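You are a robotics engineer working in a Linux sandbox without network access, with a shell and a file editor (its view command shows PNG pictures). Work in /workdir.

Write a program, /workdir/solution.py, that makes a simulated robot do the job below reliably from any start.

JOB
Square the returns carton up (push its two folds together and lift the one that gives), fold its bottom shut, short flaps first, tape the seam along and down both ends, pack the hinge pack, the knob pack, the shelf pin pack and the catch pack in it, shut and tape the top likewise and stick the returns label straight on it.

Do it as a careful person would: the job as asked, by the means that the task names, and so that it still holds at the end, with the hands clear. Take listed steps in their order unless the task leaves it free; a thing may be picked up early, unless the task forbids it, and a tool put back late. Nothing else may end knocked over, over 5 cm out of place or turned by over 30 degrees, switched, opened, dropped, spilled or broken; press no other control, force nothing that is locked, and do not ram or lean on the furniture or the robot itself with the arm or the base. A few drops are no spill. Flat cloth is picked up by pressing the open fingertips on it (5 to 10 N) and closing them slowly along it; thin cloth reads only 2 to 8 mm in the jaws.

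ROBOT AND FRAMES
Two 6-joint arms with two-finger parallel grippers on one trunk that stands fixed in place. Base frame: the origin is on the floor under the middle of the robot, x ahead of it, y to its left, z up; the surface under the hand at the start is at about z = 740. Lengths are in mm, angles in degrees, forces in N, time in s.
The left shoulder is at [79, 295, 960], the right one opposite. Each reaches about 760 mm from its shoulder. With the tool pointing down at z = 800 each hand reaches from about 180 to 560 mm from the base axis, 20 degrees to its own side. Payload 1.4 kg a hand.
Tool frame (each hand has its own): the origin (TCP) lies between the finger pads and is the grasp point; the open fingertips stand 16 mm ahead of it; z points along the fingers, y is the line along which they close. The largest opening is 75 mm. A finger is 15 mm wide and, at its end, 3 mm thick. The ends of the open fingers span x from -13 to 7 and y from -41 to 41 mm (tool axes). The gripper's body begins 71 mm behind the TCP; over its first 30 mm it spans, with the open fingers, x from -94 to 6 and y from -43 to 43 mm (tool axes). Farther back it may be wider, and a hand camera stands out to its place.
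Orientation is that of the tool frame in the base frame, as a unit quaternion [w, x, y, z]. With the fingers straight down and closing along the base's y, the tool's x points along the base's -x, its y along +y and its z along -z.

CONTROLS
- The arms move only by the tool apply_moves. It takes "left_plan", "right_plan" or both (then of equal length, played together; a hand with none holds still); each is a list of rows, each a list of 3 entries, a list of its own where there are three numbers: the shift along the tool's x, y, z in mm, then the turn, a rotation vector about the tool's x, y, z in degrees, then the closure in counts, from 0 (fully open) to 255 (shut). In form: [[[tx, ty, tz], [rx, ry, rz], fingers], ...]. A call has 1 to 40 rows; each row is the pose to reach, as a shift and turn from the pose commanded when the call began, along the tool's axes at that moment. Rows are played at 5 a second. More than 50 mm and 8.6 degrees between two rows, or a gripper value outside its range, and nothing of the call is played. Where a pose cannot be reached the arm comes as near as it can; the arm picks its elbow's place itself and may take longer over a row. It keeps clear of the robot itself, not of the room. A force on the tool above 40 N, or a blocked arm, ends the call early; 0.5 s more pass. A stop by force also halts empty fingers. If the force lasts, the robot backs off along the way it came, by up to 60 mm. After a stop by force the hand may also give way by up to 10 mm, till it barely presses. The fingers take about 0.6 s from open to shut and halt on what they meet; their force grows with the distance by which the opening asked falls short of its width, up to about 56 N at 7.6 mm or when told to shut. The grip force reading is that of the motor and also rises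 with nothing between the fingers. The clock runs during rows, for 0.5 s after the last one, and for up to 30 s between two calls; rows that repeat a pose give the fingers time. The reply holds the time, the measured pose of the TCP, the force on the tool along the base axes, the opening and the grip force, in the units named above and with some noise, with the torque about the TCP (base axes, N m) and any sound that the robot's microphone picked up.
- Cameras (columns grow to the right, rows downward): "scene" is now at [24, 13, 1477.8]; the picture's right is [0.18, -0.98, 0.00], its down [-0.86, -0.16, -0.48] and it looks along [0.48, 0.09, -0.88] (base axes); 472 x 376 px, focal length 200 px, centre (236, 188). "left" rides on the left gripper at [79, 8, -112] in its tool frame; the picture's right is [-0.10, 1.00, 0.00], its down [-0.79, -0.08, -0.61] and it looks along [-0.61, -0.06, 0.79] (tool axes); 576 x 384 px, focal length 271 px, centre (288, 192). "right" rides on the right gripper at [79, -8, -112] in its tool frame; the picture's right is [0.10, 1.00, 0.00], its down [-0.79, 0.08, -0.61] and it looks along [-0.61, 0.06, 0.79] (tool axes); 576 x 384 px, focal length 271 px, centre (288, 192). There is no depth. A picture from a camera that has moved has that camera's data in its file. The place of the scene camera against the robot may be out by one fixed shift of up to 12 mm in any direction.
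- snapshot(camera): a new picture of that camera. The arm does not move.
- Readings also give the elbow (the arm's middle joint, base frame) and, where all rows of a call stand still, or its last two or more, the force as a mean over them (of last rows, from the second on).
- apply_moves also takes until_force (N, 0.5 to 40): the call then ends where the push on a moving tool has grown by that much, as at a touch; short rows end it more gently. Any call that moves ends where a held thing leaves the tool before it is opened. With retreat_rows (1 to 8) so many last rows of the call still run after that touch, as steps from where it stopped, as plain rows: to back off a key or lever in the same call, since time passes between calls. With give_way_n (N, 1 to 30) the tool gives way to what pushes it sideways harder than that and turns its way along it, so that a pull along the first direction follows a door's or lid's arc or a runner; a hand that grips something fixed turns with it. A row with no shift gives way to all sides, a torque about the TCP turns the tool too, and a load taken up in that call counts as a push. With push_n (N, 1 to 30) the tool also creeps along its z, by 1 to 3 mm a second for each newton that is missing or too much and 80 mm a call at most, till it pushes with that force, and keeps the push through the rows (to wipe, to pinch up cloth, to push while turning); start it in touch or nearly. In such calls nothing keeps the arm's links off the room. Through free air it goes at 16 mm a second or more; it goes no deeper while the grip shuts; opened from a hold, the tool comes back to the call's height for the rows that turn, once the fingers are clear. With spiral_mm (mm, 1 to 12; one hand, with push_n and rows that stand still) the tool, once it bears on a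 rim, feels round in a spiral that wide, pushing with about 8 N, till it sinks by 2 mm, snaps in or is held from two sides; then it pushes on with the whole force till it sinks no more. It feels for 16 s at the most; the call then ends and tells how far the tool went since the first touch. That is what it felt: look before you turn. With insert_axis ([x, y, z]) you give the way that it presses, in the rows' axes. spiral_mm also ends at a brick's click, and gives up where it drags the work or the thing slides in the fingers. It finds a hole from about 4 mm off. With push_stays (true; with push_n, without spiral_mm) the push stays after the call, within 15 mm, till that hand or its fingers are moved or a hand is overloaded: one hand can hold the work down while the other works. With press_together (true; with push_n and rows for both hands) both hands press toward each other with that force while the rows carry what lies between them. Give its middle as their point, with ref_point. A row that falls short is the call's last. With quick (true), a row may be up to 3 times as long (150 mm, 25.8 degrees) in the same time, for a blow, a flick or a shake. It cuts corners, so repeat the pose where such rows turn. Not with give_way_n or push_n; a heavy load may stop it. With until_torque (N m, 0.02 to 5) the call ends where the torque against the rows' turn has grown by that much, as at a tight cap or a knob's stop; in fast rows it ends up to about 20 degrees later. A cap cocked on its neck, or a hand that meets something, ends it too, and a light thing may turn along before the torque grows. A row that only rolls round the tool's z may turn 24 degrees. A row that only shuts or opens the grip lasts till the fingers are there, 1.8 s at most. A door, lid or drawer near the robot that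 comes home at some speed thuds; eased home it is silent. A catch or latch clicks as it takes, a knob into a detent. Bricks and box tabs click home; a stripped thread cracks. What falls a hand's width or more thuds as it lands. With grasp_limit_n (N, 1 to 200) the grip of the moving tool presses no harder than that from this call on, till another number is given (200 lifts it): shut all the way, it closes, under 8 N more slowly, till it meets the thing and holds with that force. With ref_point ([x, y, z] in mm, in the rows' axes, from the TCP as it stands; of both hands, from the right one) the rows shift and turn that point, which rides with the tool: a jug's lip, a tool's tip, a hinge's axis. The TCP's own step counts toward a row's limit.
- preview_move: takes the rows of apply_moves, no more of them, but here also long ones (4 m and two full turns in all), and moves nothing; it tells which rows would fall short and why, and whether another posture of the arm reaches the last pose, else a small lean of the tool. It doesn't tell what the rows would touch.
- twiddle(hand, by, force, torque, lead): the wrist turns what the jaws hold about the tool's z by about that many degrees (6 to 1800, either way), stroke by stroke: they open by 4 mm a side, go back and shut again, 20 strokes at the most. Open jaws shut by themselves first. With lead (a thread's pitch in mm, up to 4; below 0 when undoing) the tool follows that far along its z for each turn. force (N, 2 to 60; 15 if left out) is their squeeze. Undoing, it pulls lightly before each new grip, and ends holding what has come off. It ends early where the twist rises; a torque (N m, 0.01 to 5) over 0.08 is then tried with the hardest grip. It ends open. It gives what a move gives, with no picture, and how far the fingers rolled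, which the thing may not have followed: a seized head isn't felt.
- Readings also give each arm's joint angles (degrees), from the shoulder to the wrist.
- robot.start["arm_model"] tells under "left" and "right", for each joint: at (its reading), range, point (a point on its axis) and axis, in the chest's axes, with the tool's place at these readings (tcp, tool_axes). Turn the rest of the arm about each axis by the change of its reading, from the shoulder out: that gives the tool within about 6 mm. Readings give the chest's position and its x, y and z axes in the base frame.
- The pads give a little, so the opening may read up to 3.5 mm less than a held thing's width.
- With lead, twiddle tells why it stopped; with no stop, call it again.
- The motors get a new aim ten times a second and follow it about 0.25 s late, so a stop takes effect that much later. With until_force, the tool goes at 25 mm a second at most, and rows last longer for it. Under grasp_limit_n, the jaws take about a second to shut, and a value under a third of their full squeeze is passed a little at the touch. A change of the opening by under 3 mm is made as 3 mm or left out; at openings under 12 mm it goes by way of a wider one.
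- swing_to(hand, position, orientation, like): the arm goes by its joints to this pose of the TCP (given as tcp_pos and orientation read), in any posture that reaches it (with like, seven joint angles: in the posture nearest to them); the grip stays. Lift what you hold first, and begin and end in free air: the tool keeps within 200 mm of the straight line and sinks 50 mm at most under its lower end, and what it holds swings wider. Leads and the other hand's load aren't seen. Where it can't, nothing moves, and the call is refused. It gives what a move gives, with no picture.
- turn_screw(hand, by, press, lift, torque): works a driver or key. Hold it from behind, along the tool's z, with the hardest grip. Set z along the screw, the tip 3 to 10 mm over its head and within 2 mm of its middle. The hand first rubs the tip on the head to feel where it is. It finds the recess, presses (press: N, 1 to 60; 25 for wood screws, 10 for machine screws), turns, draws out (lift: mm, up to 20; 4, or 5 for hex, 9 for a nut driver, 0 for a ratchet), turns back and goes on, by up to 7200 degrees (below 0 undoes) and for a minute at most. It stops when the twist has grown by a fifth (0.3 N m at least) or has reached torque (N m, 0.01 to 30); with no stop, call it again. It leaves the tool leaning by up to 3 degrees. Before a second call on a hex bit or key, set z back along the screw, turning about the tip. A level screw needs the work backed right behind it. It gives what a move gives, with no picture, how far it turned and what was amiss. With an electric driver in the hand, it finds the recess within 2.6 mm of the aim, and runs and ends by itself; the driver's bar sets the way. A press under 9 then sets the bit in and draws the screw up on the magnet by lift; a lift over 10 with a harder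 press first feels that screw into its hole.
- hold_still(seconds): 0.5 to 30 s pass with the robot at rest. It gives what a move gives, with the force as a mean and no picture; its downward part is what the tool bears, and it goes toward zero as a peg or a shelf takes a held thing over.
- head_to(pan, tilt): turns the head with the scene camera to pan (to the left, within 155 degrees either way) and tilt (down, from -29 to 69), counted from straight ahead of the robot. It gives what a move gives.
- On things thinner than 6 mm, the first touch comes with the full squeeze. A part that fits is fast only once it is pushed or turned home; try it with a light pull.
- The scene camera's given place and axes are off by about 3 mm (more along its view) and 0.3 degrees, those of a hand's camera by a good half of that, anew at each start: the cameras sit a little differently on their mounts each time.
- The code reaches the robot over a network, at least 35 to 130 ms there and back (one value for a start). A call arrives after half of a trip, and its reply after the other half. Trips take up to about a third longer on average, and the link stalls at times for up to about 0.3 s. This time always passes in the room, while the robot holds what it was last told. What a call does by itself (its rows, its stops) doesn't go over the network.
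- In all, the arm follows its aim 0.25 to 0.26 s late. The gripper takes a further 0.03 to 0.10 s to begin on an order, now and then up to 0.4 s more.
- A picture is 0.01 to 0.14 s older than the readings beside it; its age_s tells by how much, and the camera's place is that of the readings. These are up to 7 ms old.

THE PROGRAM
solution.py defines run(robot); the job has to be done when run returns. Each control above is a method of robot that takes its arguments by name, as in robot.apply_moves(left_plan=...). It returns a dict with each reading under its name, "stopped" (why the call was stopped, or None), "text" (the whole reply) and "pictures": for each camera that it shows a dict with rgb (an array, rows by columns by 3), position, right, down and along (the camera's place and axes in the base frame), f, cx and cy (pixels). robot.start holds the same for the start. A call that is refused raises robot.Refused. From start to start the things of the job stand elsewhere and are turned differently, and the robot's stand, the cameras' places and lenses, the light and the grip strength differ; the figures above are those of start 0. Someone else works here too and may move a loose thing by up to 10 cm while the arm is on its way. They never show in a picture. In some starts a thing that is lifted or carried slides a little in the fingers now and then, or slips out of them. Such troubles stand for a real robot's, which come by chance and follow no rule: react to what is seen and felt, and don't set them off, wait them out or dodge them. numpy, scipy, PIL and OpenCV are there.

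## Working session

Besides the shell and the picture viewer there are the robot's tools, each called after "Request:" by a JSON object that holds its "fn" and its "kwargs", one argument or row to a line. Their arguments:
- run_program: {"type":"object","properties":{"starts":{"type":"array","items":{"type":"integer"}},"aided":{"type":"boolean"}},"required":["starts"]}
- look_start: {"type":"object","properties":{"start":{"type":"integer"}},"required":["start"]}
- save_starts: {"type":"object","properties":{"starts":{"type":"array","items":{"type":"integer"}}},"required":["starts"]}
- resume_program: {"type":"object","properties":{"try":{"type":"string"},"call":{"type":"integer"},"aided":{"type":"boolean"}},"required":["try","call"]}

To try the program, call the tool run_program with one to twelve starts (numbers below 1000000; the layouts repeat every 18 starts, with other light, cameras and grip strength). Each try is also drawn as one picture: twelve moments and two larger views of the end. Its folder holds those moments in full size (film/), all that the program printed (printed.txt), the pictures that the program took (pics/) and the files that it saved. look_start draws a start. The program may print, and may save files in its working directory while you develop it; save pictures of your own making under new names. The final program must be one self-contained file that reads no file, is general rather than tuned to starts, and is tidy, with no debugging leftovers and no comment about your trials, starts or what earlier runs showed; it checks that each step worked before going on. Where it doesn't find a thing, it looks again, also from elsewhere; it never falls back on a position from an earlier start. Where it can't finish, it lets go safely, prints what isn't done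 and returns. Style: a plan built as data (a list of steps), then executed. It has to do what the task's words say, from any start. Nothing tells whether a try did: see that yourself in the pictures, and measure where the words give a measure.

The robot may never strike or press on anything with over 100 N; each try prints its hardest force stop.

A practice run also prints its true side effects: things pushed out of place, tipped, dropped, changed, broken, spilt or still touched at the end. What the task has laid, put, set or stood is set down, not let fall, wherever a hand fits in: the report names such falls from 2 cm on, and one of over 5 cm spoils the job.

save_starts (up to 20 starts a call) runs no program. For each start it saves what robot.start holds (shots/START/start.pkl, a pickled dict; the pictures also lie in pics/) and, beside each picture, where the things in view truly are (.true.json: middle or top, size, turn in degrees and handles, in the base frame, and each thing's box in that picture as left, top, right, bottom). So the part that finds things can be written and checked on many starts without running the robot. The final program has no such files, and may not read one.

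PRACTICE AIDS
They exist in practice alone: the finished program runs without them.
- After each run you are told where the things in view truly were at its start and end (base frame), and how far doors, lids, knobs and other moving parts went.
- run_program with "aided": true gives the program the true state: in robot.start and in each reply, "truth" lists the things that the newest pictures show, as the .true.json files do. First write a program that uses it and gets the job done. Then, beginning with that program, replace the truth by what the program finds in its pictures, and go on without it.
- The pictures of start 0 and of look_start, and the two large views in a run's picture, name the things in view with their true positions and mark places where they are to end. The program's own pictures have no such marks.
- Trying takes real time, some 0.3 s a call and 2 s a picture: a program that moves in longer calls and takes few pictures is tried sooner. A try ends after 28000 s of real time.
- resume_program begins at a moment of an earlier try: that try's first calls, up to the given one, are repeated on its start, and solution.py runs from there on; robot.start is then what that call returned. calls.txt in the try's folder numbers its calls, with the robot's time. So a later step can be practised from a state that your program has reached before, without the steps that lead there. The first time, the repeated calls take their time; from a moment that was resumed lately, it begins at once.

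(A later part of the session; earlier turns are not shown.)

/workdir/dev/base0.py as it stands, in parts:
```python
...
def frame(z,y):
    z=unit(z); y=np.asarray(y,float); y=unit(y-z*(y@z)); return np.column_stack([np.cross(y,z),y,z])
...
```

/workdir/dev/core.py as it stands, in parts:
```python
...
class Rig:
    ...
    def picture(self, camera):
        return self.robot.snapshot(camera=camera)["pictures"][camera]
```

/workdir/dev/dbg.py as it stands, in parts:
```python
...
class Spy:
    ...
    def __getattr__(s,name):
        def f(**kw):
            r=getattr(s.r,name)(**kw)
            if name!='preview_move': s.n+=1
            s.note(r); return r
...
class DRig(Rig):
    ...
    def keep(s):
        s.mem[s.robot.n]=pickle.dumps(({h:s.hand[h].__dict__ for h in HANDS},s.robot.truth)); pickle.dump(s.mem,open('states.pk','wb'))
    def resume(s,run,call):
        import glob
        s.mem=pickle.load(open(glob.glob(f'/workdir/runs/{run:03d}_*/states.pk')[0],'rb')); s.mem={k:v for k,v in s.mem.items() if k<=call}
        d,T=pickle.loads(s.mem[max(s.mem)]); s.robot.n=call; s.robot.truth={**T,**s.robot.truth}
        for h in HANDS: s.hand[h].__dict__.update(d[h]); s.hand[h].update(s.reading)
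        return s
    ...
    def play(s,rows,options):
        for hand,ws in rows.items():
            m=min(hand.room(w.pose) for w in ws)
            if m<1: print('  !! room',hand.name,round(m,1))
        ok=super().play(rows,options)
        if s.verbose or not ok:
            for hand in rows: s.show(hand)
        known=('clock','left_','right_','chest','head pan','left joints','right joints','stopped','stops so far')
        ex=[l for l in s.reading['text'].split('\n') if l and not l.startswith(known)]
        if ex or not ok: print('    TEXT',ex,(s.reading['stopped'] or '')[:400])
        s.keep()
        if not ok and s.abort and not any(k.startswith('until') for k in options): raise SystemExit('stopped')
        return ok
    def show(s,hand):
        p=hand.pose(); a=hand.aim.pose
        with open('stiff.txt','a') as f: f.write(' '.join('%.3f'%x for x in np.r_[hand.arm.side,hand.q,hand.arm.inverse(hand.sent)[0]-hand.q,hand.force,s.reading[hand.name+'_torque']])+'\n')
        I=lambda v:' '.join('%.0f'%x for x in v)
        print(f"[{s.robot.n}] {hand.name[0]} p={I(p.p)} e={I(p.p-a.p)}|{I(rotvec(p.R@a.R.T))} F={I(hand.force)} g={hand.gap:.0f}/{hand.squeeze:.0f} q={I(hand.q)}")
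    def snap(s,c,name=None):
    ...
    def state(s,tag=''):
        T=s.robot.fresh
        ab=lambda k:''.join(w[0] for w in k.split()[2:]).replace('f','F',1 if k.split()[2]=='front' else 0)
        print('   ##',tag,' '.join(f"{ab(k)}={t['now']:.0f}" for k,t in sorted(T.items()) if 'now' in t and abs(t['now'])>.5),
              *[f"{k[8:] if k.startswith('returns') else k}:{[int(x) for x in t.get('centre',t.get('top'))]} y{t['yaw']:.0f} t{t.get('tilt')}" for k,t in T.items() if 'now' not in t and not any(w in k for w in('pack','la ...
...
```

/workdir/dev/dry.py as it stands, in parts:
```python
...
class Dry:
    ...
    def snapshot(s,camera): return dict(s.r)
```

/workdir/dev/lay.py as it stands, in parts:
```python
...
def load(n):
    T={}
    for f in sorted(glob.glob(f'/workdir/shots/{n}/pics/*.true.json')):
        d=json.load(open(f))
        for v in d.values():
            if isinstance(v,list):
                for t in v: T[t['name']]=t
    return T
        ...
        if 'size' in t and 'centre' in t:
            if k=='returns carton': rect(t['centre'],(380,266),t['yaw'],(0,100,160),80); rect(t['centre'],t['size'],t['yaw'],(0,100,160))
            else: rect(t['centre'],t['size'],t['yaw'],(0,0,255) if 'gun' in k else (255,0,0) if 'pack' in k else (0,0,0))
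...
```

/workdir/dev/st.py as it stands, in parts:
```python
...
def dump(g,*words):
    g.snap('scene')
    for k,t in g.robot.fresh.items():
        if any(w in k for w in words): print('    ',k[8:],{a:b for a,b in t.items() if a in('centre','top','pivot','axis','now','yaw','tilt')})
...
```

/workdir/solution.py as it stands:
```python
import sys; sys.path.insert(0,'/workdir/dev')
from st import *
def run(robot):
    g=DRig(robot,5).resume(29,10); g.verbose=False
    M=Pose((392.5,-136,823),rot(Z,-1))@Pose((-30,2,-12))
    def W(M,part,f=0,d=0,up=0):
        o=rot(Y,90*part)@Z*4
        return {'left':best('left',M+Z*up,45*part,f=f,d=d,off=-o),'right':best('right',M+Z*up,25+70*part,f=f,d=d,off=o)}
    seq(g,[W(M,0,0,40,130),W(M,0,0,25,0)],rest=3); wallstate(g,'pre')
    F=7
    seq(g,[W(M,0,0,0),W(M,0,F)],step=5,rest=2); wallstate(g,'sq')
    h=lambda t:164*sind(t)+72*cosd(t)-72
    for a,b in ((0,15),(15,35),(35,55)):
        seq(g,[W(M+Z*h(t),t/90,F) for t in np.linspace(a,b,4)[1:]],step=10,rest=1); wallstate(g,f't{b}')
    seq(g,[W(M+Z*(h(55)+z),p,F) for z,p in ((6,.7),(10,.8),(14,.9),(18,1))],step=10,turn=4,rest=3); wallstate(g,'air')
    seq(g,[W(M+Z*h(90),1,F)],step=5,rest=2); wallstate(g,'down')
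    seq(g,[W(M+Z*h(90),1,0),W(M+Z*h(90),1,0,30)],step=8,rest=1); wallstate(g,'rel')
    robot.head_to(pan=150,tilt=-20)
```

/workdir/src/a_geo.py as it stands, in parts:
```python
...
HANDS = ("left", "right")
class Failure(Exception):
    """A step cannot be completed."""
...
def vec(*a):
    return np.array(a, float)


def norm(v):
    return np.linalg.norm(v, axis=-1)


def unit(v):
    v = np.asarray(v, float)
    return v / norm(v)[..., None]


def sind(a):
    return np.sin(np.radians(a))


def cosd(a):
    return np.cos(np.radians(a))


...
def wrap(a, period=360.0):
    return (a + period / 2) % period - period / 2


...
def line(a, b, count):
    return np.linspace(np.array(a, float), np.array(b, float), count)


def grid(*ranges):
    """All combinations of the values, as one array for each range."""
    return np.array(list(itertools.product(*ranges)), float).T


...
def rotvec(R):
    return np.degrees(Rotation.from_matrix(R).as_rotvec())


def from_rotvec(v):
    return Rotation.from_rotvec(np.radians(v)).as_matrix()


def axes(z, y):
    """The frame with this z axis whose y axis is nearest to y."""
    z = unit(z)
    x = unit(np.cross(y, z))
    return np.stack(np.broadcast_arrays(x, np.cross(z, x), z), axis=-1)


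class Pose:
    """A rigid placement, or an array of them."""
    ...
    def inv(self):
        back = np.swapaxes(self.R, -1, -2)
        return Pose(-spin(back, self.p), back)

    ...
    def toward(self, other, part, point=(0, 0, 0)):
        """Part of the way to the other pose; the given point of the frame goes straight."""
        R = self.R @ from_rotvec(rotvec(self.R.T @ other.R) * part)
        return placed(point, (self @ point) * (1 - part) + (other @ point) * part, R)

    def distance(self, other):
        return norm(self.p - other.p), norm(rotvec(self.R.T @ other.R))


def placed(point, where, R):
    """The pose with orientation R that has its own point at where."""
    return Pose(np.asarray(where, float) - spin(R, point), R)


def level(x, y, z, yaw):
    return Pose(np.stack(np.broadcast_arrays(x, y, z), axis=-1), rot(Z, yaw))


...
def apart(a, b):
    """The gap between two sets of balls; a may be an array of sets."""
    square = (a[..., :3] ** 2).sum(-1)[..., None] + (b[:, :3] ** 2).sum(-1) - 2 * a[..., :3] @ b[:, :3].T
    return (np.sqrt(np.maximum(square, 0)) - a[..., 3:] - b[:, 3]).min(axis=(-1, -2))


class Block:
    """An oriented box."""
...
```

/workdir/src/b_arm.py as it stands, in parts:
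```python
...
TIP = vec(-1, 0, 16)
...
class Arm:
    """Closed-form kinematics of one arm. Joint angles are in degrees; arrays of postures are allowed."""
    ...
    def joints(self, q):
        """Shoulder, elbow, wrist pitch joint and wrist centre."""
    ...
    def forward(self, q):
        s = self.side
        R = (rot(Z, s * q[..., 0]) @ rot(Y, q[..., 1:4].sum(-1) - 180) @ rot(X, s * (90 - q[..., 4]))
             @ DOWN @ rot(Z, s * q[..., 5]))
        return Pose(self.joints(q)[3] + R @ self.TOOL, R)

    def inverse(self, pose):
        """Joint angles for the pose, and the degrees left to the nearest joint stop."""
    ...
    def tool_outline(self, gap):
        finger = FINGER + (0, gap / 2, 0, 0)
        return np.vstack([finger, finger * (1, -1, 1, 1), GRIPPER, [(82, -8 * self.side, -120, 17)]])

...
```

```bash
cd /workdir/src && cat > c_rig.py <<'E'
from b_arm import *


# ---------------------------------------------------------------- moving the hands

class Way:
    """A waypoint: tool pose, finger gap, and a force to exert at a point of the tool."""

    def __init__(self, pose=None, gap=None, push=(0, 0, 0), at=(0, 0, 0)):
        self.pose, self.gap = pose, gap
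        self.push, self.at = np.array(push, float), np.array(at, float)


class Hand:
    """One arm's readings and command, its joint offsets, and what it holds."""

    def __init__(self, name, reading):
        self.name = name
        self.arm = Arm(name)
        self.offset = np.zeros(6)
        self.held = np.zeros((0, 4))
        self.weight, self.weight_at = 0.0, np.zeros(3)
        self.update(reading)
        self.sent = self.arm.forward(self.q)
        self.aim = Way(self.pose(), 0.0 if self.squeeze > 3 else self.gap)

    def update(self, reading):
        self.q = np.delete(np.array(reading[self.name + "_joint angles"], float), 2)
        self.gap = reading[self.name + "_finger_gap"]
        self.squeeze = reading[self.name + "_finger_force"]
        self.force = np.array(reading[self.name + "_contact_force"], float)

    def pose(self):
        return self.arm.forward(self.q + self.offset)

    def tool(self, gap=None, touching=False):
        """Balls round the tool and its load. For work by touch, the fingertips may come closer."""
        balls = self.arm.tool_outline(self.gap if gap is None else gap)
        if touching:
            balls[:, 3] -= np.maximum(0, 16 - 0.3 * (TIP[2] - balls[:, 2]))
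        return np.vstack([balls, self.held])

    def outline(self, pose=None, gap=None):
        q = self.q + self.offset if pose is None else self.arm.inverse(pose)[0]
        return self.arm.outline(q, self.tool(gap))

    def command(self, way):
        """The pose that the motors have to aim at for the waypoint, with the push and the load's sag."""
        q = self.arm.inverse(way.pose)[0]
        lead = self.arm.lead(q, way.pose @ way.at, way.push)
        lead += self.arm.lead(q, way.pose @ self.weight_at, Z * self.weight)
        return self.arm.forward(np.clip(q - self.offset + lead, Arm.LOW + 0.5, Arm.HIGH - 0.5))


class Rig:
    """Moves the hands through true poses, allowing for joint offsets and soft joints."""

    def __init__(self, robot):
        self.robot = robot
        self.reading = robot.start
        self.left, self.right = self.hands = [Hand(name, robot.start) for name in HANDS]

    def take(self, reading):
        self.reading = reading
        for hand in self.hands:
            hand.update(reading)
        return reading

    def other(self, hand):
        return self.right if hand is self.left else self.left

    def go(self, hand, *ways, **options):
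        return self.move({hand: ways}, **options)

    def move(self, paths, step=30.0, turn=7.0, rest=0, **options):
        """Plays one list of waypoints for each hand given, all equally long. False if it was stopped."""
        last = {hand: hand.aim for hand in paths}
        rows = {hand: [] for hand in paths}
        for stage in zip(*paths.values()):
            goal, count = {}, 1
            for hand, way in zip(paths, stage):
                a, way = last[hand], way if isinstance(way, Way) else Way(way)
                at = way.at if way.at.any() or not a.push.any() else a.at
                goal[hand] = b = Way(a.pose if way.pose is None else way.pose,
                                     a.gap if way.gap is None else way.gap, way.push, at)
                shift, angle = a.pose.distance(b.pose)
                shift = max(shift, norm(a.pose @ at - b.pose @ at)) + 2.5 * norm(b.push - a.push)
                count = max(count, math.ceil(shift / step - 1e-6), math.ceil(angle / turn - 1e-6))
            for hand in paths:
                a, b = last[hand], goal[hand]
                rows[hand] += [Way(a.pose.toward(b.pose, part, b.at), b.gap, a.push + (b.push - a.push) * part, b.at)
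                               for part in np.arange(1, count + 1) / count]
            last = goal
        return self.play({hand: ways + ways[-1:] * rest for hand, ways in rows.items()}, options)

    def play(self, rows, options):
        queue, before = [], {hand: hand.sent for hand in rows}
        for ways in zip(*rows.values()):
            poses = {hand: hand.command(way) for hand, way in zip(rows, ways)}
            sizes = [before[hand].distance(poses[hand]) for hand in rows]
            count = max(1, max(math.ceil(max(shift / 48, angle / 8.3)) for shift, angle in sizes))
            queue += [{hand: (before[hand].toward(poses[hand], k / count), way) for hand, way in zip(rows, ways)}
                      for k in range(1, count + 1)]
            before = poses
        while queue:
            count = 1
            while count < min(40, len(queue)) and all(
                    hand.sent.distance(queue[count][hand][0])[1] < 160 for hand in rows):
                count += 1
            part, queue = queue[:count], queue[count:]
            plans = {}
            for hand in rows:
                steps = [(hand.sent.inv() @ row[hand][0], row[hand][1].gap) for row in part]
                plans[hand.name + "_plan"] = [[pose.p.tolist(), rotvec(pose.R).tolist(), 255 * (1 - gap / 75)]
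                                              for pose, gap in steps]
            self.take(self.robot.apply_moves(**plans, **options))
            if self.reading["stopped"] or "out of reach" in self.reading["text"]:
                self.halted(part)
                return False
            for hand in rows:
                hand.sent, hand.aim = part[-1][hand]
        return True

    def halted(self, rows):
        """After a stop the command is the measured pose, or lies on the path as far as the tool got."""
        text = self.reading["stopped"] or self.reading["text"]
        found = re.search(r"row (\d+)", text)
        rows = rows[:int(found.group(1))] if found else rows
        for hand in rows[0]:
            now = hand.arm.forward(hand.q)
            path = [(hand.sent, hand.aim)] + [row[hand] for row in rows]
            tries = [(a[0].toward(b[0], part), a[1], b[1], part)
                     for a, b in list(zip(path, path[1:]))[-6:] for part in np.linspace(0, 1, 11)]
            sent, a, b, part = min(tries, key=lambda t: np.dot(t[0].distance(now), (1, 2)))
            hand.sent, hand.aim = sent, Way(a.pose.toward(b.pose, part), b.gap, b.push, b.at)
            if "now the measured" in text:
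                hand.sent, hand.aim = now, Way(hand.pose(), b.gap)
E
cat > d_things.py <<'E'
from c_rig import *


# ---------------------------------------------------------------- the things of the job

TABLE = 740.0
FIXTURES = [Block(Pose((600, 0, TABLE - 50)), (1000, 2400, 100)),
            Block(Pose((30, 0, 885)), (250, 810, 30)),
            Block(Pose((15, 5, 1200)), (100, 100, 640))]


class Thing:
    """A rigid thing: its pose, and boxes (middle, size) in its own frame."""

    def __init__(self, pose, boxes):
        self.pose, self.boxes = pose, boxes

    def blocks(self, pose=None):
        return [Block((pose or self.pose) @ Pose(middle), size) for middle, size in self.boxes]

    def balls(self, pose):
        return np.vstack([block.balls() for block in self.blocks(pose)])


class Gun(Thing):
    """x runs from the handle to the roller, and z is up while the gun lies on its side plate."""
    ROLLER, ROLLER_RADIUS = vec(141, -50.5, 0), 12.0
    HEIGHT, WEIGHT, BALANCE = 29.0, 5.0, vec(10, -5, 0)

    def __init__(self, pose):
        super().__init__(pose, [((-90, -18.5, 0), (129, 22, 34)), ((36, 9, 0), (109, 72, 58)),
                                ((36, 9, 0), (72, 109, 58)), ((108, -22, 0), (36, 50, 58)),
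                                ((141, -45, 0), (24, 35, 58))])


class Carton:
    """x runs along the seam, z toward the upper end; the origin is midway between the walls."""
    LENGTH, WIDTH, HEIGHT, FLAP = 228.0, 168.0, 106.0, 81.0
    SHORT, LONG = 0, 1

    def __init__(self, pose):
        self.pose = pose
        self.flat = False
        self.angles = {key: 0.0 for key in itertools.product((1, -1), (self.SHORT, self.LONG), (1, -1))}

    def flap(self, end, kind, side, angle):
        """A flap's frame: the origin is mid-hinge on its outer face, x runs out along it, z is its normal."""
        out = (X, Y)[kind] * side
        along = Z * end * cosd(angle) - out * sind(angle)
        normal = out * cosd(angle) + Z * end * sind(angle)
        hinge = out * (112, 82)[kind] + Z * end * (49, 53)[kind]
        return self.pose @ Pose(hinge + 2 * normal, np.column_stack([along, np.cross(normal, along), normal]))

    def fold(self, kind, angle, end=1):
        self.angles.update({(end, kind, side): angle for side in (1, -1)})

    def blocks(self):
        if self.flat:
            return [Block(self.pose, (382, 268, 12))]
        walls = [Block(self.pose @ Pose(middle * side), size) for side in (1, -1)
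                 for middle, size in ((82 * Y, (228, 4, 106)), (112 * X, (4, 168, 98)))]
        return walls + [Block(self.flap(*key, angle) @ Pose((self.FLAP / 2, 0, -2)),
                              (self.FLAP, (150, 216)[key[1]], 4)) for key, angle in self.angles.items()]
E
cat > e_plan.py <<'E'
from d_things import *


# ---------------------------------------------------------------- planning

FAR = 40.0


def clearance(balls, blocks, others=None):
    """The least gap, up to FAR, between each set of balls and the blocks or other balls."""
    flat = balls.reshape(-1, 4)
    gaps = np.full(len(flat), FAR)
    low, high = flat[:, :3] - flat[:, 3:] - FAR, flat[:, :3] + flat[:, 3:] + FAR

    def near(a, b):
        return np.flatnonzero(((high > a) & (low < b)).all(axis=1))

    for block in blocks:
        reach = np.abs(block.pose.R) @ block.half
        some = near(block.pose.p - reach, block.pose.p + reach)
        gaps[some] = np.minimum(gaps[some], block.gaps(flat[some]))
    for part in np.array_split(others, 4) if others is not None else ():
        some = near((part[:, :3] - part[:, 3:]).min(axis=0), (part[:, :3] + part[:, 3:]).max(axis=0))
        gaps[some] = np.minimum(gaps[some], apart(flat[some, None], part))
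    return gaps.reshape(balls.shape[:-1]).min(axis=-1)


def strain(room, gap):
    """The cost of a posture that is short of joint room or of clearance."""
    return np.maximum(0, 18 - room) ** 2 / 8 + np.maximum(0, 20 - gap) ** 2 / 8 + 1e3 * ((room < 3) | (gap < 2))


class Stage:
    """Tool poses that would all do at one moment, with a cost for each and what is in the way then."""

    def __init__(self, poses, cost, blocks, gap=0.0, others=None):
        self.poses, self.cost, self.blocks, self.gap, self.others = poses[:], cost, blocks, gap, others


def choose(hand, stages, keep=250, smooth=1.0):
    """The best pose of each stage, such that the arm moves little between them, and the worst cost."""
    layers = []
    for stage in stages:
        q, room = hand.arm.inverse(stage.poses)
        cost = stage.cost + strain(room, FAR)
        best = np.argsort(cost)[:keep * 3]
        balls = hand.arm.outline(q[best], hand.tool(stage.gap, touching=True))
        cost = cost[best] + strain(90, clearance(balls, stage.blocks, stage.others))
        order = np.argsort(cost)[:keep]
        layers.append((best[order], q[best[order]], cost[order]))
    total, back = layers[0][2], []
    for (_, before, _), (_, q, cost) in zip(layers, layers[1:]):
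        sums = total + smooth * ((q[:, None] - before) ** 2).sum(-1) / 100
        back.append(sums.argmin(axis=1))
        total = cost + sums.min(axis=1)
    picks = [total.argmin()]
    for links in reversed(back):
        picks.insert(0, links[picks[0]])
    return ([stage.poses[layer[0][k]] for stage, layer, k in zip(stages, layers, picks)],
            max(layer[2][k] for layer, k in zip(layers, picks)))


def route(hand, goal, tool, blocks, others):
    """Postures that lead from the hand's aim to the goal posture, clear of everything; None if none is found."""
    arm = hand.arm
    start = arm.inverse(hand.aim.pose)[0]
    ends = arm.outline(np.array([start, goal]), tool)
    slack = clearance(ends, blocks, others)

    def length(a, b):
        return np.abs((a - b) * (1.5, 1.5, 1.2, 1, 1, 0.8)).max(axis=-1) + 0.1 * norm(a - b)

    def free(q, wanted):
        balls = arm.outline(q, tool)
        moved = norm(balls[:, None, :, :3] - ends[..., :3])[..., :len(tool)].mean(axis=-1)
        need = np.minimum(wanted, (slack - 1 + 0.15 * moved).min(axis=1))
        return clearance(balls, blocks, others) >= need

    def joined(a, b, wanted):
        return free(line(a, b, 3 + int(length(a, b) / 4))[1:-1], wanted).all()

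    rng = np.random.default_rng(0)
    for wanted, count in ((25, 150), (25, 500), (12, 500), (4, 500)):
        if joined(start, goal, wanted):
            return [goal]
        vias = start + (goal - start) * rng.uniform(0, 1, (count, 1))
        vias += (rng.normal(size=(count, 6)) * (20, 20, 25, 30, 25, 25) - (0, 18, 5, 0, 0, 0)) * rng.uniform(
            0.2, 1.3, (count, 1))
        vias = vias[arm.room(vias) > 8]
        vias = vias[free(vias, wanted + 10)]
        outward, inward = [], []
        for via in vias[np.argsort(length(start, vias) + length(vias, goal))][:count // 6]:
            first, second = joined(start, via, wanted), joined(via, goal, wanted)
            if first and second:
                return [via, goal]
            outward += [via] * bool(first)
            inward += [via] * bool(second)
        pairs = sorted(itertools.product(outward, inward),
                       key=lambda p: length(start, p[0]) + length(*p) + length(p[1], goal))
        for a, b in pairs[:40]:
            if joined(a, b, wanted):
                return [a, b, goal]
    return None


class Bench(Rig):
    """The robot with what it knows of the things before it."""

    def __init__(self, robot):
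        super().__init__(robot)
        self.things = {}

    def blocks(self, *without):
        return FIXTURES + [block for name, thing in self.things.items() if name not in without
                           for block in thing.blocks()]

    def plan(self, hand, stages, what, **options):
        poses, cost = choose(hand, stages, **options)
        if cost >= 1e3:
            raise Failure(f"the {hand.name} hand has no room to {what}")
        return poses

    def travel(self, hand, pose, gap=None, rest=2, without=()):
        """Takes the hand to the pose through free air."""
        gap = hand.aim.gap if gap is None else gap
        tool = hand.tool(max(gap, hand.gap))
        postures = route(hand, hand.arm.inverse(pose)[0], tool, self.blocks(*without), self.other(hand).outline())
        if postures is None:
            raise Failure(f"no free way for the {hand.name} hand")
        ways, before = [], hand.arm.inverse(hand.aim.pose)[0]
        for q in postures:
            poses = hand.arm.forward(line(before, q, 60))
            steps = [poses[k].distance(poses[k + 1]) for k in range(59)]
            count = math.ceil(max(np.max(steps, axis=0) * 59 / (40, 8)) + 0.01)
            ways += [Way(hand.arm.forward(posture), gap) for posture in line(before, q, count + 1)[1:]]
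            ways += ways[-1:] * (rest if q is postures[-1] else 1)
            before = q
        if not self.play({hand: ways}, {}):
            raise Failure(f"the {hand.name} hand was stopped on its way")
E
cat > ../dev/dg.py <<'E'
# debugging layer over the tidy sources
import sys,pickle,os,time,glob,builtins
sys.path.insert(0,'/workdir/src')
import importlib
for _m in sorted(glob.glob('/workdir/src/?_*.py')): _last=importlib.import_module(os.path.basename(_m)[:-3]); globals().update({k:v for k,v in vars(_last).items() if not k.startswith('__')})
import e_plan
DRY=os.environ.get('DRY')
def log(*a,**k):
    with open('log.txt','a') as f: builtins.print(*a,file=f)
if not DRY: print=log
np.set_printoptions(precision=1,suppress=True,linewidth=220)
OFF={5:{'left':[0.91,0.16,-0.5,-2.56,0.75,-1.13],'right':[-0.06,0.21,-0.22,-1.66,1.66,-1.18]}}
I=lambda v:' '.join('%.0f'%x for x in v)
class Spy:
    def __init__(s,robot):
        s.r=robot; s.start=robot.start; s.Refused=robot.Refused; s.n=0; s.truth={}; s.fresh={}; s.note(robot.start)
    def note(s,r):
        if r.get('truth') is not None: s.fresh={t['name']:t for t in r['truth']}; s.truth.update(s.fresh)
    def __getattr__(s,name):
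        def f(**kw):
            r=getattr(s.r,name)(**kw)
            if name!='preview_move': s.n+=1
            s.note(r); return r
        return f
class D(globals().get('Job',Bench)):
    verbose=False; abort=True; mem={}
    def __init__(s,robot,off=None):
        super().__init__(Spy(robot)); s.t0=time.time()
        if off:
            for h in s.hands: h.offset=np.array(OFF[off][h.name],float); h.aim.pose=h.pose()
    def keep(s):
        if DRY: return
        s.mem[s.robot.n]=pickle.dumps(([h.__dict__ for h in s.hands],s.robot.truth,{k:v for k,v in s.__dict__.items() if k not in('robot','hands','left','right','reading','t0','mem','verbose')})); pickle.dump(s.mem,open('states.pk','wb'))
    def mark(s,n): s.keep(); print(f'== {n} at call {s.robot.n}, clock {s.reading["clock"]:.0f}, real {time.time()-s.t0:.0f}')
    def resume(s,run,call):
        s.mem=pickle.load(open(glob.glob(f'/workdir/runs/{run:03d}_*/states.pk')[0],'rb')); s.mem={k:v for k,v in s.mem.items() if k<=call}
        d,T,rest=pickle.loads(s.mem[max(s.mem)]); s.robot.n=call; s.robot.truth={**T,**s.robot.truth} if not DRY else T; s.__dict__.update(rest)
        for h,x in zip(s.hands,d):
            h.__dict__.update(x)
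            if DRY: s.robot.r.set(h)
            else: h.update(s.reading)
        return s
    def play(s,rows,options):
        for hand,ws in rows.items():
            m=min(hand.arm.inverse(w.pose)[1] for w in ws)
            if m<2: print('  !! room',hand.name,round(m,1))
        ok=super().play(rows,options)
        if s.verbose or not ok:
            for hand in rows: s.show(hand)
        known=('clock','left_','right_','chest','head pan','left joints','right joints','stopped','stops so far')
        ex=[l for l in s.reading['text'].split('\n') if l and not l.startswith(known)]
        if ex or not ok: print('    TEXT',s.robot.n,ex,(s.reading['stopped'] or '')[:300])
        s.keep()
        if not ok and s.abort and not any(k.startswith('until') for k in options): raise SystemExit('stopped')
        return ok
    def plan(s,hand,stages,what,**o):
        poses,cost=choose(hand,stages,**o)
        if cost>25 or DRY:
            r=[hand.arm.inverse(p) for p in poses]
            c=[clearance(hand.arm.outline(q,hand.tool(st.gap,True)),st.blocks,st.others) for (q,_),st in zip(r,stages)]
            print(f'  plan {hand.name[0]} {what}: cost {cost:.0f} room {I([x[1] for x in r])} clear {I(c)}')
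        if cost>=1e3: raise Failure(f"the {hand.name} hand has no room to {what}")
        return poses
    def show(s,hand):
        p=hand.pose(); a=hand.aim.pose
        print(f"[{s.robot.n}] {hand.name[0]} p={I(p.p)} e={I(p.p-a.p)}|{I(rotvec(p.R@a.R.T))} F={I(hand.force)} g={hand.gap:.0f}/{hand.squeeze:.0f} q={I(hand.q)}")
    def snap(s,c,name=None):
        P=dict(s.robot.snapshot(camera=c)['pictures'][c]); P['truth']=s.robot.fresh; P['cam']=c; P['q']={h.name:h.q.copy() for h in s.hands}; P['gap']={h.name:h.gap for h in s.hands}
        if name and not DRY: cv2.imwrite(name+'.png',P['rgb'][:,:,::-1]); pickle.dump(P,open(name+'.pkl','wb'))
        return P
    def state(s,tag='',name=None):
        if DRY: return
        s.snap('scene',name); T=s.robot.fresh
        ab=lambda k:''.join(w[0] for w in k.split()[2:]).replace('f','F',1 if k.split()[2]=='front' else 0)
        print('   ##',s.robot.n,tag,' '.join(f"{ab(k)}={t['now']:.0f}" for k,t in sorted(T.items()) if 'now' in t and abs(t['now'])>1.5 and k.split()[2:]not in(['back','wall'],['right','wall'])),
              *[f"{k[8:] if k.startswith('returns') else k}:{I(t.get('centre',t.get('top')))} y{t['yaw']:.0f} t{t.get('tilt')}" for k,t in T.items() if 'now' not in t and not any(w in k for w in('pack','label','leaflet','inside'))])
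    def from_truth(s):
        T=s.robot.truth
        for k,t in T.items():
            if k.endswith('pack'): s.things[k]=Thing(level(*t['centre'],t['yaw']),[((0,0,0),t['size'])])
        t=T['label feeder']; s.things['feeder']=Thing(level(*t['centre'],t['yaw']),[((0,0,0),(120,118,76)),((0,-26,38),(76,114,2))])
        t=T['returns carton']; c=Carton(level(*t['centre'][:2],746,t['yaw'])@Pose((80,0,0))); c.flat=True; s.things['carton']=c
        s.things['gun']=Gun(level(398,-488,769,-16))
        s.things['leaflet']=Thing(level(745,-219,873,-85),[((0,0,0),(380,110,270))])
    def true_carton(s):
        """pose of the squared carton from the truth, in the program's convention"""
        if DRY: return s.things['carton'].pose
        s.snap('scene'); T=s.robot.fresh
        W={k.split()[2]:t for k,t in T.items() if k.endswith('wall')}
        if len({'left','right'}&set(W))<2: print('   (walls unseen)',list(W)); return s.things['carton'].pose
        a,b=vec(*W['left']['centre']),vec(*W['right']['centre']); old=s.things['carton'].pose
        z=vec(*W['left']['axis']); z=z*np.sign(z@old.R[:,2]); x=unit(b-a); x=x*np.sign(x@old.R[:,0])
        return Pose((a+b)/2,axes(z,np.cross(z,x)))
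def away(g): g.robot.head_to(pan=150,tilt=-20)
E
cat > ../dr <<'E'
#!/usr/bin/env python3
# dry run of solution.py: perfect tracking; prints reach warnings
import os,sys,pickle,tempfile
os.environ['DRY']='1'; sys.path[:0]=['/workdir/dev','/workdir']
from dg import *
import lay
class Dry:
    class Refused(Exception): pass
    def __init__(s,n=5):
        s.start=pickle.load(open(f'/workdir/shots/{n}/start.pkl','rb')); s.start['truth']=list(lay.load(n).values()); s.r=dict(s.start); s.r['text']=''; s.r['stopped']=None; s.r['truth']=None
        s.cmd={h:Arm(h).forward(np.delete(np.array(s.r[h+'_joint angles']),2)) for h in HANDS}
    def set(s,h): s.r[h.name+'_joint angles']=list(np.insert(h.q,2,0)); s.r[h.name+'_finger_gap']=h.gap; s.cmd[h.name]=h.sent
    def apply_moves(s,**kw):
        for h in HANDS:
            if h+'_plan' in kw:
                p,r,c=kw[h+'_plan'][-1]; s.cmd[h]=s.cmd[h]@Pose(p,from_rotvec(r)); n=len(kw[h+'_plan'])
                s.r[h+'_joint angles']=list(np.insert(Arm(h).inverse(s.cmd[h])[0],2,0)); s.r[h+'_finger_gap']=round(75*(1-c/255),1)
        s.r['clock']+=n/5+.6
        return dict(s.r)
    def hold_still(s,**kw): return dict(s.r)
    head_to=snapshot=hold_still
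if __name__=='__main__':
    import solution
    os.chdir(tempfile.mkdtemp()); solution.run(Dry(int(sys.argv[1]) if len(sys.argv)>1 else 5))
E
cd ..; python3 -c "
import sys; sys.path.insert(0,'dev'); import lay
T=lay.load(5)
for k in ('label feeder','returns label','hinge pack'): print(T[k])
import pickle,glob
for f in glob.glob('runs/03[67]*/pics/*.json')[:0]: pass
d=pickle.load(open('runs/037_start5/states.pk','rb')); import core
x=pickle.loads(d[max(d)])[1]; print(x['carton leaflet']); print(x['red tape gun'])"
```

```text
{'name': 'label feeder', 'centre': [583.0, 142.0, 777.0], 'size': [120.0, 118.0, 75.0], 'yaw': -94.0, 'tilt': 0, 'foot_top_z': [740.0, 815.0], 'box': [209, 140, 235, 171]}
{'name': 'returns label', 'centre': [558.0, 144.0, 815.0], 'size': [76.0, 114.0, 0.0], 'yaw': -94.0, 'tilt': 0, 'foot_top_z': [814.0, 816.0], 'box': [210, 146, 229, 167]}
{'name': 'hinge pack', 'centre': [292.0, 218.0, 760.0], 'size': [85.0, 52.0, 40.0], 'yaw': 31.0, 'tilt': 0, 'foot_top_z': [740.0, 780.0], 'box': [180, 202, 200, 228]}Traceback (most recent call last):
  File "<string>", line 8, in <module>
    x=pickle.loads(d[max(d)])[1]; print(x['carton leaflet']); print(x['red tape gun'])
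                                        ~^^^^^^^^^^^^^^^^^^
KeyError: 'carton leaflet'
```

```bash
cd /workdir/src && cat > h_steps.py <<'E'
from e_plan import *


# ---------------------------------------------------------------- the steps of the job

def leaning(toward, deg, side):
    """The tool points down, its tip leaning toward a direction; the fingers close along side."""
    return axes(-Z * cosd(deg) + unit(toward) * sind(deg), side)


def attitudes():
    """Tool orientations all over the lower hemisphere and a little beyond."""
    ways = [(lean, swing, roll) for lean in range(0, 101, 10)
            for swing in np.linspace(0, 360, max(1, round(30 * sind(lean))), endpoint=False)
            for roll in range(0, 360, 15)]
    lean, swing, roll = np.array(ways).T
    return rot(Z, swing) @ rot(Y, -lean) @ rot(Z, roll - swing) @ DOWN


ATTITUDES = attitudes()
TIP_CORNERS = np.array([(x, y, 16.0) for x in (-8, 7) for y in (-3, 3)])


def touching(spot, normal, R):
    """Tool poses that put the shut fingertips on a spot of a face."""
    depth = -(((TIP_CORNERS - TIP) @ np.swapaxes(R, -1, -2)) @ normal).min(axis=-1)
    return placed(TIP, spot + depth[..., None] * normal, R)


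def slant(R, normal):
    """The angle between the fingers and the way into a face."""
    return np.degrees(np.arccos(np.clip(-R[..., 2] @ normal, -1, 1)))


class Job(Bench):
    CARRY_GRIP = Pose((-68, -18.5, -2), rot(Y, -25) @ DOWN)
    WORK_GRIP = Pose((-52, -18.5, -2), rot(Y, -5) @ rot(Z, 180) @ DOWN)

    @property
    def carton(self):
        return self.things["carton"]

    # ------------------------------------------------------------ the tape gun

    def take_gun(self, grip):
        hand, gun = self.right, self.things["gun"]
        pose = gun.pose @ grip
        self.travel(hand, pose + Z * 70, 60)
        self.go(hand, pose + Z * 35, pose, step=12, rest=3)
        self.go(hand, Way(gap=0), rest=3)
        self.grip, self.gun = grip, self.things.pop("gun")
        hand.held = gun.balls(grip.inv())
        hand.weight, hand.weight_at = Gun.WEIGHT, grip.inv() @ Gun.BALANCE
        self.go(hand, pose + Z * 20, pose + Z * 70, step=10, rest=1)

    def lay_gun(self, place):
        hand, pose = self.right, place @ self.grip
        self.travel(hand, pose + Z * 60)
        self.go(hand, pose + Z * 10, step=15, rest=1)
        hand.held, hand.weight = np.zeros((0, 4)), 0.0
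        self.go(hand, pose + Z * 5, pose, step=3, rest=2)
        self.go(hand, Way(gap=50), rest=3)
        self.go(hand, pose + Z * 70, step=20)
        self.gun.pose, self.things["gun"] = place, self.gun

    # ------------------------------------------------------------ squaring

    def square(self, shift=12):
        left, right, flat = self.left, self.right, self.carton.pose
        u = flat.R[:, 0]
        near, far = flat.p - u * 190 + Z * (744 - flat.p[2]), flat.p + u * 190 + Z * (744 - flat.p[2])
        back, pad = vec(-1, -3, 16), vec(-1, -15, 16)

        def stop(off, up=0, force=0):
            return Way(placed(back, near - u * off + Z * up, leaning(u, 35, -u)), 0, u * force, back)

        def lift(angle, off=0, up=0, force=0, down=0):
            R = leaning(-u, np.interp(angle, (20, 88), (30, 10)), -u)
            spot = far + u * (off + 160 * (cosd(angle + 2) - 1)) + Z * (up + 160 * sind(angle + 2))
            return Way(placed(pad, spot, R), 30, -u * force - Z * down, pad)

        self.travel(left, stop(12, 60).pose, 0, rest=0)
        self.travel(right, lift(0, 10, 60).pose, 30, rest=0)
        self.move({left: [stop(12, 25)], right: [lift(0, 10, 25)]}, rest=2)
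        self.move({left: [stop(12), stop(-4)], right: [lift(0, 10), lift(0, -4)]}, step=4, rest=2)
        for forces, step in ((((0, 16), (3, 18), (8, 18), (14, 16)), 5),
                             (((25, 12), (40, 8), (55, 5), (70, 4), (80, 3), (86, 3)), 8)):
            self.move({left: [stop(0, 0, 0.9 * force) for _, force in forces],
                       right: [lift(angle, 0, 0, force) for angle, force in forces]}, step=step, rest=1)
        self.move({left: [stop(-shift, 0, 3)] * 3,
                   right: [lift(86, shift, 0, 3), lift(95, shift, -2, 3), lift(105, shift, -3, 3, 5)]}, step=10, rest=1)
        self.go(left, stop(20 - shift, 10), stop(60 - shift, 160), stop(120 - shift, 200))
        self.go(right, *[lift(angle, shift, -3, 0, 4) for angle in np.linspace(105, 131, 5)], step=8, rest=5)
        self.go(right, *[lift(angle, shift, -1) for angle in np.linspace(131, 100, 6)], lift(90, shift, 4),
                lift(80, shift, 8), lift(70, shift, 15), lift(70, shift + 15, 60), step=10, rest=1)
        self.carton.flat = False
        self.carton.pose = Pose(near + u * (shift + 121) + Z * 80, flat.R @ rot(X, 90))

    # ------------------------------------------------------------ turning the carton

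    def tip_over(self, grip, goal, squeeze=7.0, bias=0.0):
        """Gives the carton a quarter turn away from the robot, between two fingertips on its end walls.

        grip: how far the fingertips are beyond and above its middle; goal: its level frame afterwards."""
        carton = self.carton
        start, yaw = carton.pose, carton.pose.yaw
        upright = rot(Z, -yaw) @ start.R
        axis = upright.T @ vec(0, *grip)
        corners = np.vstack([block.balls(1000)[:, :3] for block in Carton.blocks(carton)])
        corners = start.inv() @ corners - axis
        end = goal @ (rot(X, -90) @ upright @ axis)
        frames = []
        for angle, part, air in ((0, 0, 0), (15, 0, 0), (35, 0, 0), (55, 0.1, 0), (70, 0.4, 4), (80, 0.7, 8),
                                 (90, 1, 18), (90, 1, 0)):
            R = rot(Z, yaw + wrap(goal.yaw - yaw) * part) @ rot(X, -angle) @ upright
            where = (start @ axis) * (1 - part) + end * part
            where[2] = TABLE + air - (corners @ R.T)[:, 2].min()
            frames.append((angle, placed(axis, where, R)))
        roll, nose, side = grid(range(-70, 181, 10), (2, 8, 14, 20), (-8, -4, 0, 4, 8))
        ways = {}
        for hand, sign in ((self.left, -1), (self.right, 1)):
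            stages, spots = [], []
            for angle, frame in frames:
                carton.pose = frame
                inward = -sign * frame.R[:, 0]
                R = (rot(Z, frame.yaw) @ rot(X, -roll) @ np.column_stack([-Y, sign * Z * -1, -sign * X])
                     @ rot(Y, -nose) @ rot(X, side))
                spots.append((frame @ (axis + X * sign * 114 + upright.T @ Z * sign * bias), inward))
                cost = (nose - 10) ** 2 / 30 + side ** 2 / 15 + (roll - 10 - 0.8 * angle) ** 2 / 800
                stages.append(Stage(touching(spots[-1][0], -inward, R), cost, self.blocks()))
            poses = self.plan(hand, stages, "turn the carton")
            ways[hand] = [Way(pose, 0, inward * squeeze, TIP) for pose, (_, inward) in zip(poses, spots)]
        carton.pose = start

        def loose(index, off):
            return {hand: [Way(path[index].pose - unit(path[index].push) * off, 0, at=TIP)]
                    for hand, path in ways.items()}

        for hand, path in loose(0, 30).items():
            self.travel(hand, path[0].pose, 0, rest=0)
        self.move(loose(0, 12), rest=3)
        self.move({hand: loose(0, 0)[hand] + path[:1] for hand, path in ways.items()}, step=5, rest=2)
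        self.watch("squeezed")
        for k in range(1, 7):
            self.move({hand: path[k:k + 1] for hand, path in ways.items()}, step=10, turn=4, rest=1)
            self.watch(f"turn{k}")
        self.move({hand: path[7:] for hand, path in ways.items()}, step=5, rest=2)
        self.move({hand: loose(-1, 0)[hand] + loose(-1, 30)[hand] for hand in ways}, step=8)
        carton.pose = frames[-1][1]

    def watch(self, tag):
        pass
E
cd ..; cat >> dev/dg.py <<'E'
def _watch(s,tag):
    if DRY: return
    P=s.true_carton(); T=s.robot.fresh
    print('   ##',s.robot.n,tag,'mid',I(P.p),'yaw %.0f'%P.yaw,'z',I(P.R[:,2]*100),'dz %.0f'%(P.R[2,0]*224),'lw',T.get('returns carton left wall',{}).get('now'),'F',I(s.left.force),'|',I(s.right.force),' '.join(''.join(w[0] for w in k.split()[2:4]).replace('f','F')+'=%.0f'%v['now'] for k,v in sorted(T.items()) if 'flap' in k and abs(v['now'])>4))
D.watch=_watch
E
cat > solution.py <<'E'
import sys; sys.path.insert(0,'/workdir/dev')
from dg import *
def run(robot):
    g=D(robot,5); g.from_truth()
    g.take_gun(g.CARRY_GRIP); g.lay_gun(level(430,-550,769,45)); g.state('parked'); g.mark('parked')
    g.square(); g.state('sq'); g.carton.pose=g.true_carton(); g.mark('square')
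    g.tip_over((-30,-12),level(390,-120,874,-90),bias=4); g.watch('rel'); g.mark('stood')
    away(g)
E
time ./dr
```

```text
== parked at call 9, clock 18, real 0
== square at call 19, clock 55, real 1
  plan l turn the carton: cost 58 room 26 31 27 18 21 22 22 19 clear 3 31 27 24 24 24 24 24
  plan r turn the carton: cost 64 room 10 10 4 5 4 4 4 6 clear 4 19 26 26 25 25 25 25Traceback (most recent call last):
  File "/workdir/./dr", line 24, in <module>
    os.chdir(tempfile.mkdtemp()); solution.run(Dry(int(sys.argv[1]) if len(sys.argv)>1 else 5))
                                  ~~~~~~~~~~~~^^^^^^^^^^^^^^^^^^^^^^^^^^^^^^^^^^^^^^^^^^^^^^^^^
  File "/workdir/solution.py", line 7, in run
    g.tip_over((-30,-12),level(390,-120,874,-90),bias=4); g.watch('rel'); g.mark('stood')
    ~~~~~~~~~~^^^^^^^^^^^^^^^^^^^^^^^^^^^^^^^^^^^^^^^^^^
  File "/workdir/src/h_steps.py", line 141, in tip_over
    self.move(loose(0, 12), rest=3)
    ~~~~~~~~~^^^^^^^^^^^^^^^^^^^^^^
  File "/workdir/src/c_rig.py", line 86, in move
    shift, angle = a.pose.distance(b.pose)
                   ~~~~~~~~~~~~~~~^^^^^^^^
  File "/workdir/src/a_geo.py", line 129, in distance
    return norm(self.p - other.p), norm(rotvec(self.R.T @ other.R))
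                                        ~~~~~~^^^^^^^^^^^^^^^^^^^^
  File "/workdir/src/a_geo.py", line 74, in rotvec
    return np.degrees(Rotation.from_matrix(R).as_rotvec())
                      ~~~~~~~~~~~~~~~~~~~~^^^
  File "scipy/spatial/transform/_rotation.pyx", line 1143, in scipy.spatial.transform._rotation.Rotation.from_matrix
ValueError: Non-positive determinant (left-handed or null coordinate frame) in rotation matrix 0: [[-0.6 -0.8 -0. ]
 [-0.8  0.6  0. ]
 [ 0.  -0.   1. ]].

real	0m5.416s
user	0m5.091s
sys	0m0.159s
```

```bash
cd /workdir; python3 - <<'E'
p='src/h_steps.py'; s=open(p).read()
s=s.replace("np.column_stack([-Y, sign * Z * -1, -sign * X])","axes(-sign * X, sign * Z)")
open(p,'w').write(s)
E
time ./dr
```

```text
== parked at call 9, clock 18, real 0
== square at call 19, clock 55, real 1
  plan l turn the carton: cost 27 room 14 18 15 20 21 21 21 21 clear 8 16 16 16 16 16 16 16
  plan r turn the carton: cost 41 room 23 19 19 19 19 19 18 18 clear 6 15 16 16 16 16 16 16
== stood at call 31, clock 78, real 3
real	0m4.004s
user	0m4.049s
sys	0m0.106s
```

Request:
{"fn": "run_program", "kwargs": {
  "starts": [5],
  "aided": true
}}

```text
start 5: the program crashed; ended at 67 s after 24 calls; force stops 0; side effects: none; picture: runs/039_start5/film.png
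truly, at the start (base frame, mm): returns carton middle [393.0, -97.0, 742.0], turned -90.0 degrees; hinge pack middle [292.0, 218.0, 760.0], turned 31.0 degrees; returns carton inside top [346.0, -97.0, 823.0], turned -90.0 degrees; knob pack middle [344.0, 339.0, 759.0], turned 170.0 degrees; shelf pin pack middle [500.0, 291.0, 755.0], turned 85.0 degrees; catch pack middle [422.0, 123.0, 757.0], turned 173.0 degrees; returns label middle [558.0, 144.0, 815.0], turned -94.0 degrees; returns carton left bottom flap middle [304.0, -67.0, 748.0], turned to 0.0 degrees (shut 90.0, open 0.0); returns carton front bottom flap middle [300.0, -97.0, 742.0], turned to 0.0 degrees (shut 90.0, open 0.0); returns carton left wall middle [394.0, -67.0, 748.0], turned to 2.0 degrees (shut 90.0, open 0.0); returns carton back bottom flap middle [299.0, -257.0, 751.0], turned to 0.0 degrees (shut 90.0, open 0.0); returns carton back wall middle [393.0, -257.0, 751.0], turned to 178.0 degrees (shut 90.0, open 0.0); returns carton left top flap middle [483.0, -67.0, 748.0], turned to 0.0 degrees (shut 90.0, open 0.0); returns carton front top flap middle [487.0, -97.0, 742.0], turned to 0.0 degrees (shut 90.0, open 0.0); returns carton back top flap middle [487.0, -257.0, 751.0], turned to 0.0 degrees (shut 90.0, open 0.0); label feeder middle [583.0, 142.0, 777.0], turned -94.0 degrees
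truly, at the end (base frame, mm): returns carton middle [391.0, -109.0, 742.0], turned -91.0 degrees; hinge pack middle [292.0, 218.0, 760.0], turned 31.0 degrees; returns carton inside top [344.0, -108.0, 823.0], turned -91.0 degrees; knob pack middle [344.0, 339.0, 759.0], turned 170.0 degrees; shelf pin pack middle [500.0, 291.0, 755.0], turned 85.0 degrees; catch pack middle [422.0, 123.0, 757.0], turned 173.0 degrees; returns label middle [558.0, 144.0, 815.0], turned -94.0 degrees; returns carton right bottom flap middle [298.0, -229.0, 823.0], turned to -0.0 degrees (shut 90.0, open 0.0); returns carton left wall middle [393.0, -8.0, 823.0], turned to 82.6 degrees (shut 90.0, open 0.0); returns carton right wall middle [388.0, -231.0, 823.0], turned to 82.6 degrees (shut 90.0, open 0.0); returns carton left bottom flap middle [303.0, -6.0, 823.0], turned to -0.0 degrees (shut 90.0, open 0.0); returns carton left top flap middle [483.0, -11.0, 823.0], turned to 1.0 degrees (shut 90.0, open 0.0); returns carton right top flap middle [478.0, -234.0, 823.0], turned to -0.0 degrees (shut 90.0, open 0.0); returns carton back bottom flap middle [297.0, -128.0, 904.0], turned to 0.0 degrees (shut 90.0, open 0.0); returns carton back wall middle [390.0, -130.0, 904.0], turned to 97.4 degrees (shut 90.0, open 0.0); returns carton front bottom flap middle [297.0, -107.0, 742.0], turned to 0.4 degrees (shut 90.0, open 0.0)
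truly, parts that move: returns carton left bottom flap turns from 90 (shut) to 0 (open) degrees: 0 at the start, 0 to 0 on the way, -0 at the end; returns carton front bottom flap turns from 90 (shut) to 0 (open) degrees: 0 at the start, 0 to 0.4 on the way, 0.4 at the end; returns carton left wall turns from 90 (shut) to 0 (open) degrees: 2 at the start, 2 to 135 on the way, 82.6 at the end; returns carton back bottom flap turns from 90 (shut) to 0 (open) degrees: 0 at the start, 0 to 0 on the way, 0 at the end; returns carton back wall turns from 90 (shut) to 0 (open) degrees: 178 at the start, 45 to 178 on the way, 97.4 at the end; returns carton left top flap turns from 90 (shut) to 0 (open) degrees: 0 at the start, 0 to 1 on the way, 1 at the end; returns carton front top flap turns from 90 (shut) to 0 (open) degrees: 0 at the start, 0 to 0 on the way, 0 at the end; returns carton back top flap turns from 90 (shut) to 0 (open) degrees: 0 at the start, 0 to 0 on the way, 0 at the end
stopped
```

```bash
cd /workdir; ./lg 1 220
```

```text
/workdir/runs/039_start5
   ## 10 parked lw=2 carton:393 -97 742 y-90 t0 red tape gun:431 -538 769 y45 t0
== parked at call 10, clock 19, real 23
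   ## 21 sq lw=83 carton:391 -109 742 y-91 t0
   (walls unseen) ['back', 'left']
== square at call 22, clock 57, real 72
  plan l turn the carton: cost 27 room 14 18 15 20 21 21 21 21 clear 8 16 16 16 16 16 16 16
  plan r turn the carton: cost 41 room 23 19 19 19 19 19 18 18 clear 6 15 16 16 16 16 16 16
[24] r p=344 -284 818 e=0 0 0|0 0 0 F=0 0 0 g=0/42 q=-29 55 108 64 31 36
    TEXT 24 ['the right forearm leant on something, up to 10 N'] stopped in row 16 (right hand): the arm was blocked; the commanded pose is now the measured one
```

```bash
cd /workdir; cat > dev/why.py <<'E'
import os,sys; os.environ['DRY']='1'
from dg import *
def why(hand,q,things,gap=0,n=4):
    b=hand.arm.outline(np.array(q,float)+hand.offset,hand.tool(gap)); out=[]
    for name,bl in [('fix%d'%i,[f]) for i,f in enumerate(FIXTURES)]+[(k,t.blocks()) for k,t in things.items()]:
        G=np.array([x.gaps(b) for x in bl]); i,j=np.unravel_index(G.argmin(),G.shape); out.append((round(G.min()),name,int(i),int(j-len(b)),I(b[j])))
    print(sorted(out)[:n])
if __name__=='__main__':
    run,call,h=int(sys.argv[1]),int(sys.argv[2]),sys.argv[3]
    mem=pickle.load(open(glob.glob(f'/workdir/runs/{run:03d}_*/states.pk')[0],'rb')); d,T,rest=pickle.loads(mem[max(k for k in mem if k<=call)])
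    H=Hand.__new__(Hand); H.__dict__.update(d[h=='r']); why(H,H.q,rest['things'],H.gap); print(H.arm.outline(H.q,H.tool())[-6:],H.arm.joints(H.q))
E
python3 dev/why.py 39 24 r
```

```text
[(-9, 'gun', 2, -2, '372 -476 793 38'), (6, 'fix0', 0, -65, '314 -363 746 0'), (32, 'carton', 4, -115, '342 -266 818 0'), (74, 'fix1', 0, -15, '153 -353 1019 45')]
[[ 362.4 -470.4  923.3   36.5]
 [ 378.4 -479.4  892.2   35. ]
 [ 396.1 -489.4  870.2   38. ]
 [ 382.7 -481.8  832.2   38. ]
 [ 369.4 -474.3  794.3   38. ]
 [ 351.7 -464.3  816.3   32. ]] [array([  77.3, -309.8,  959.6]), array([ 266.7, -416.5, 1109.6]), array([ 378.4, -479.4,  892.2]), array([ 331. , -452.7,  842. ])]
```

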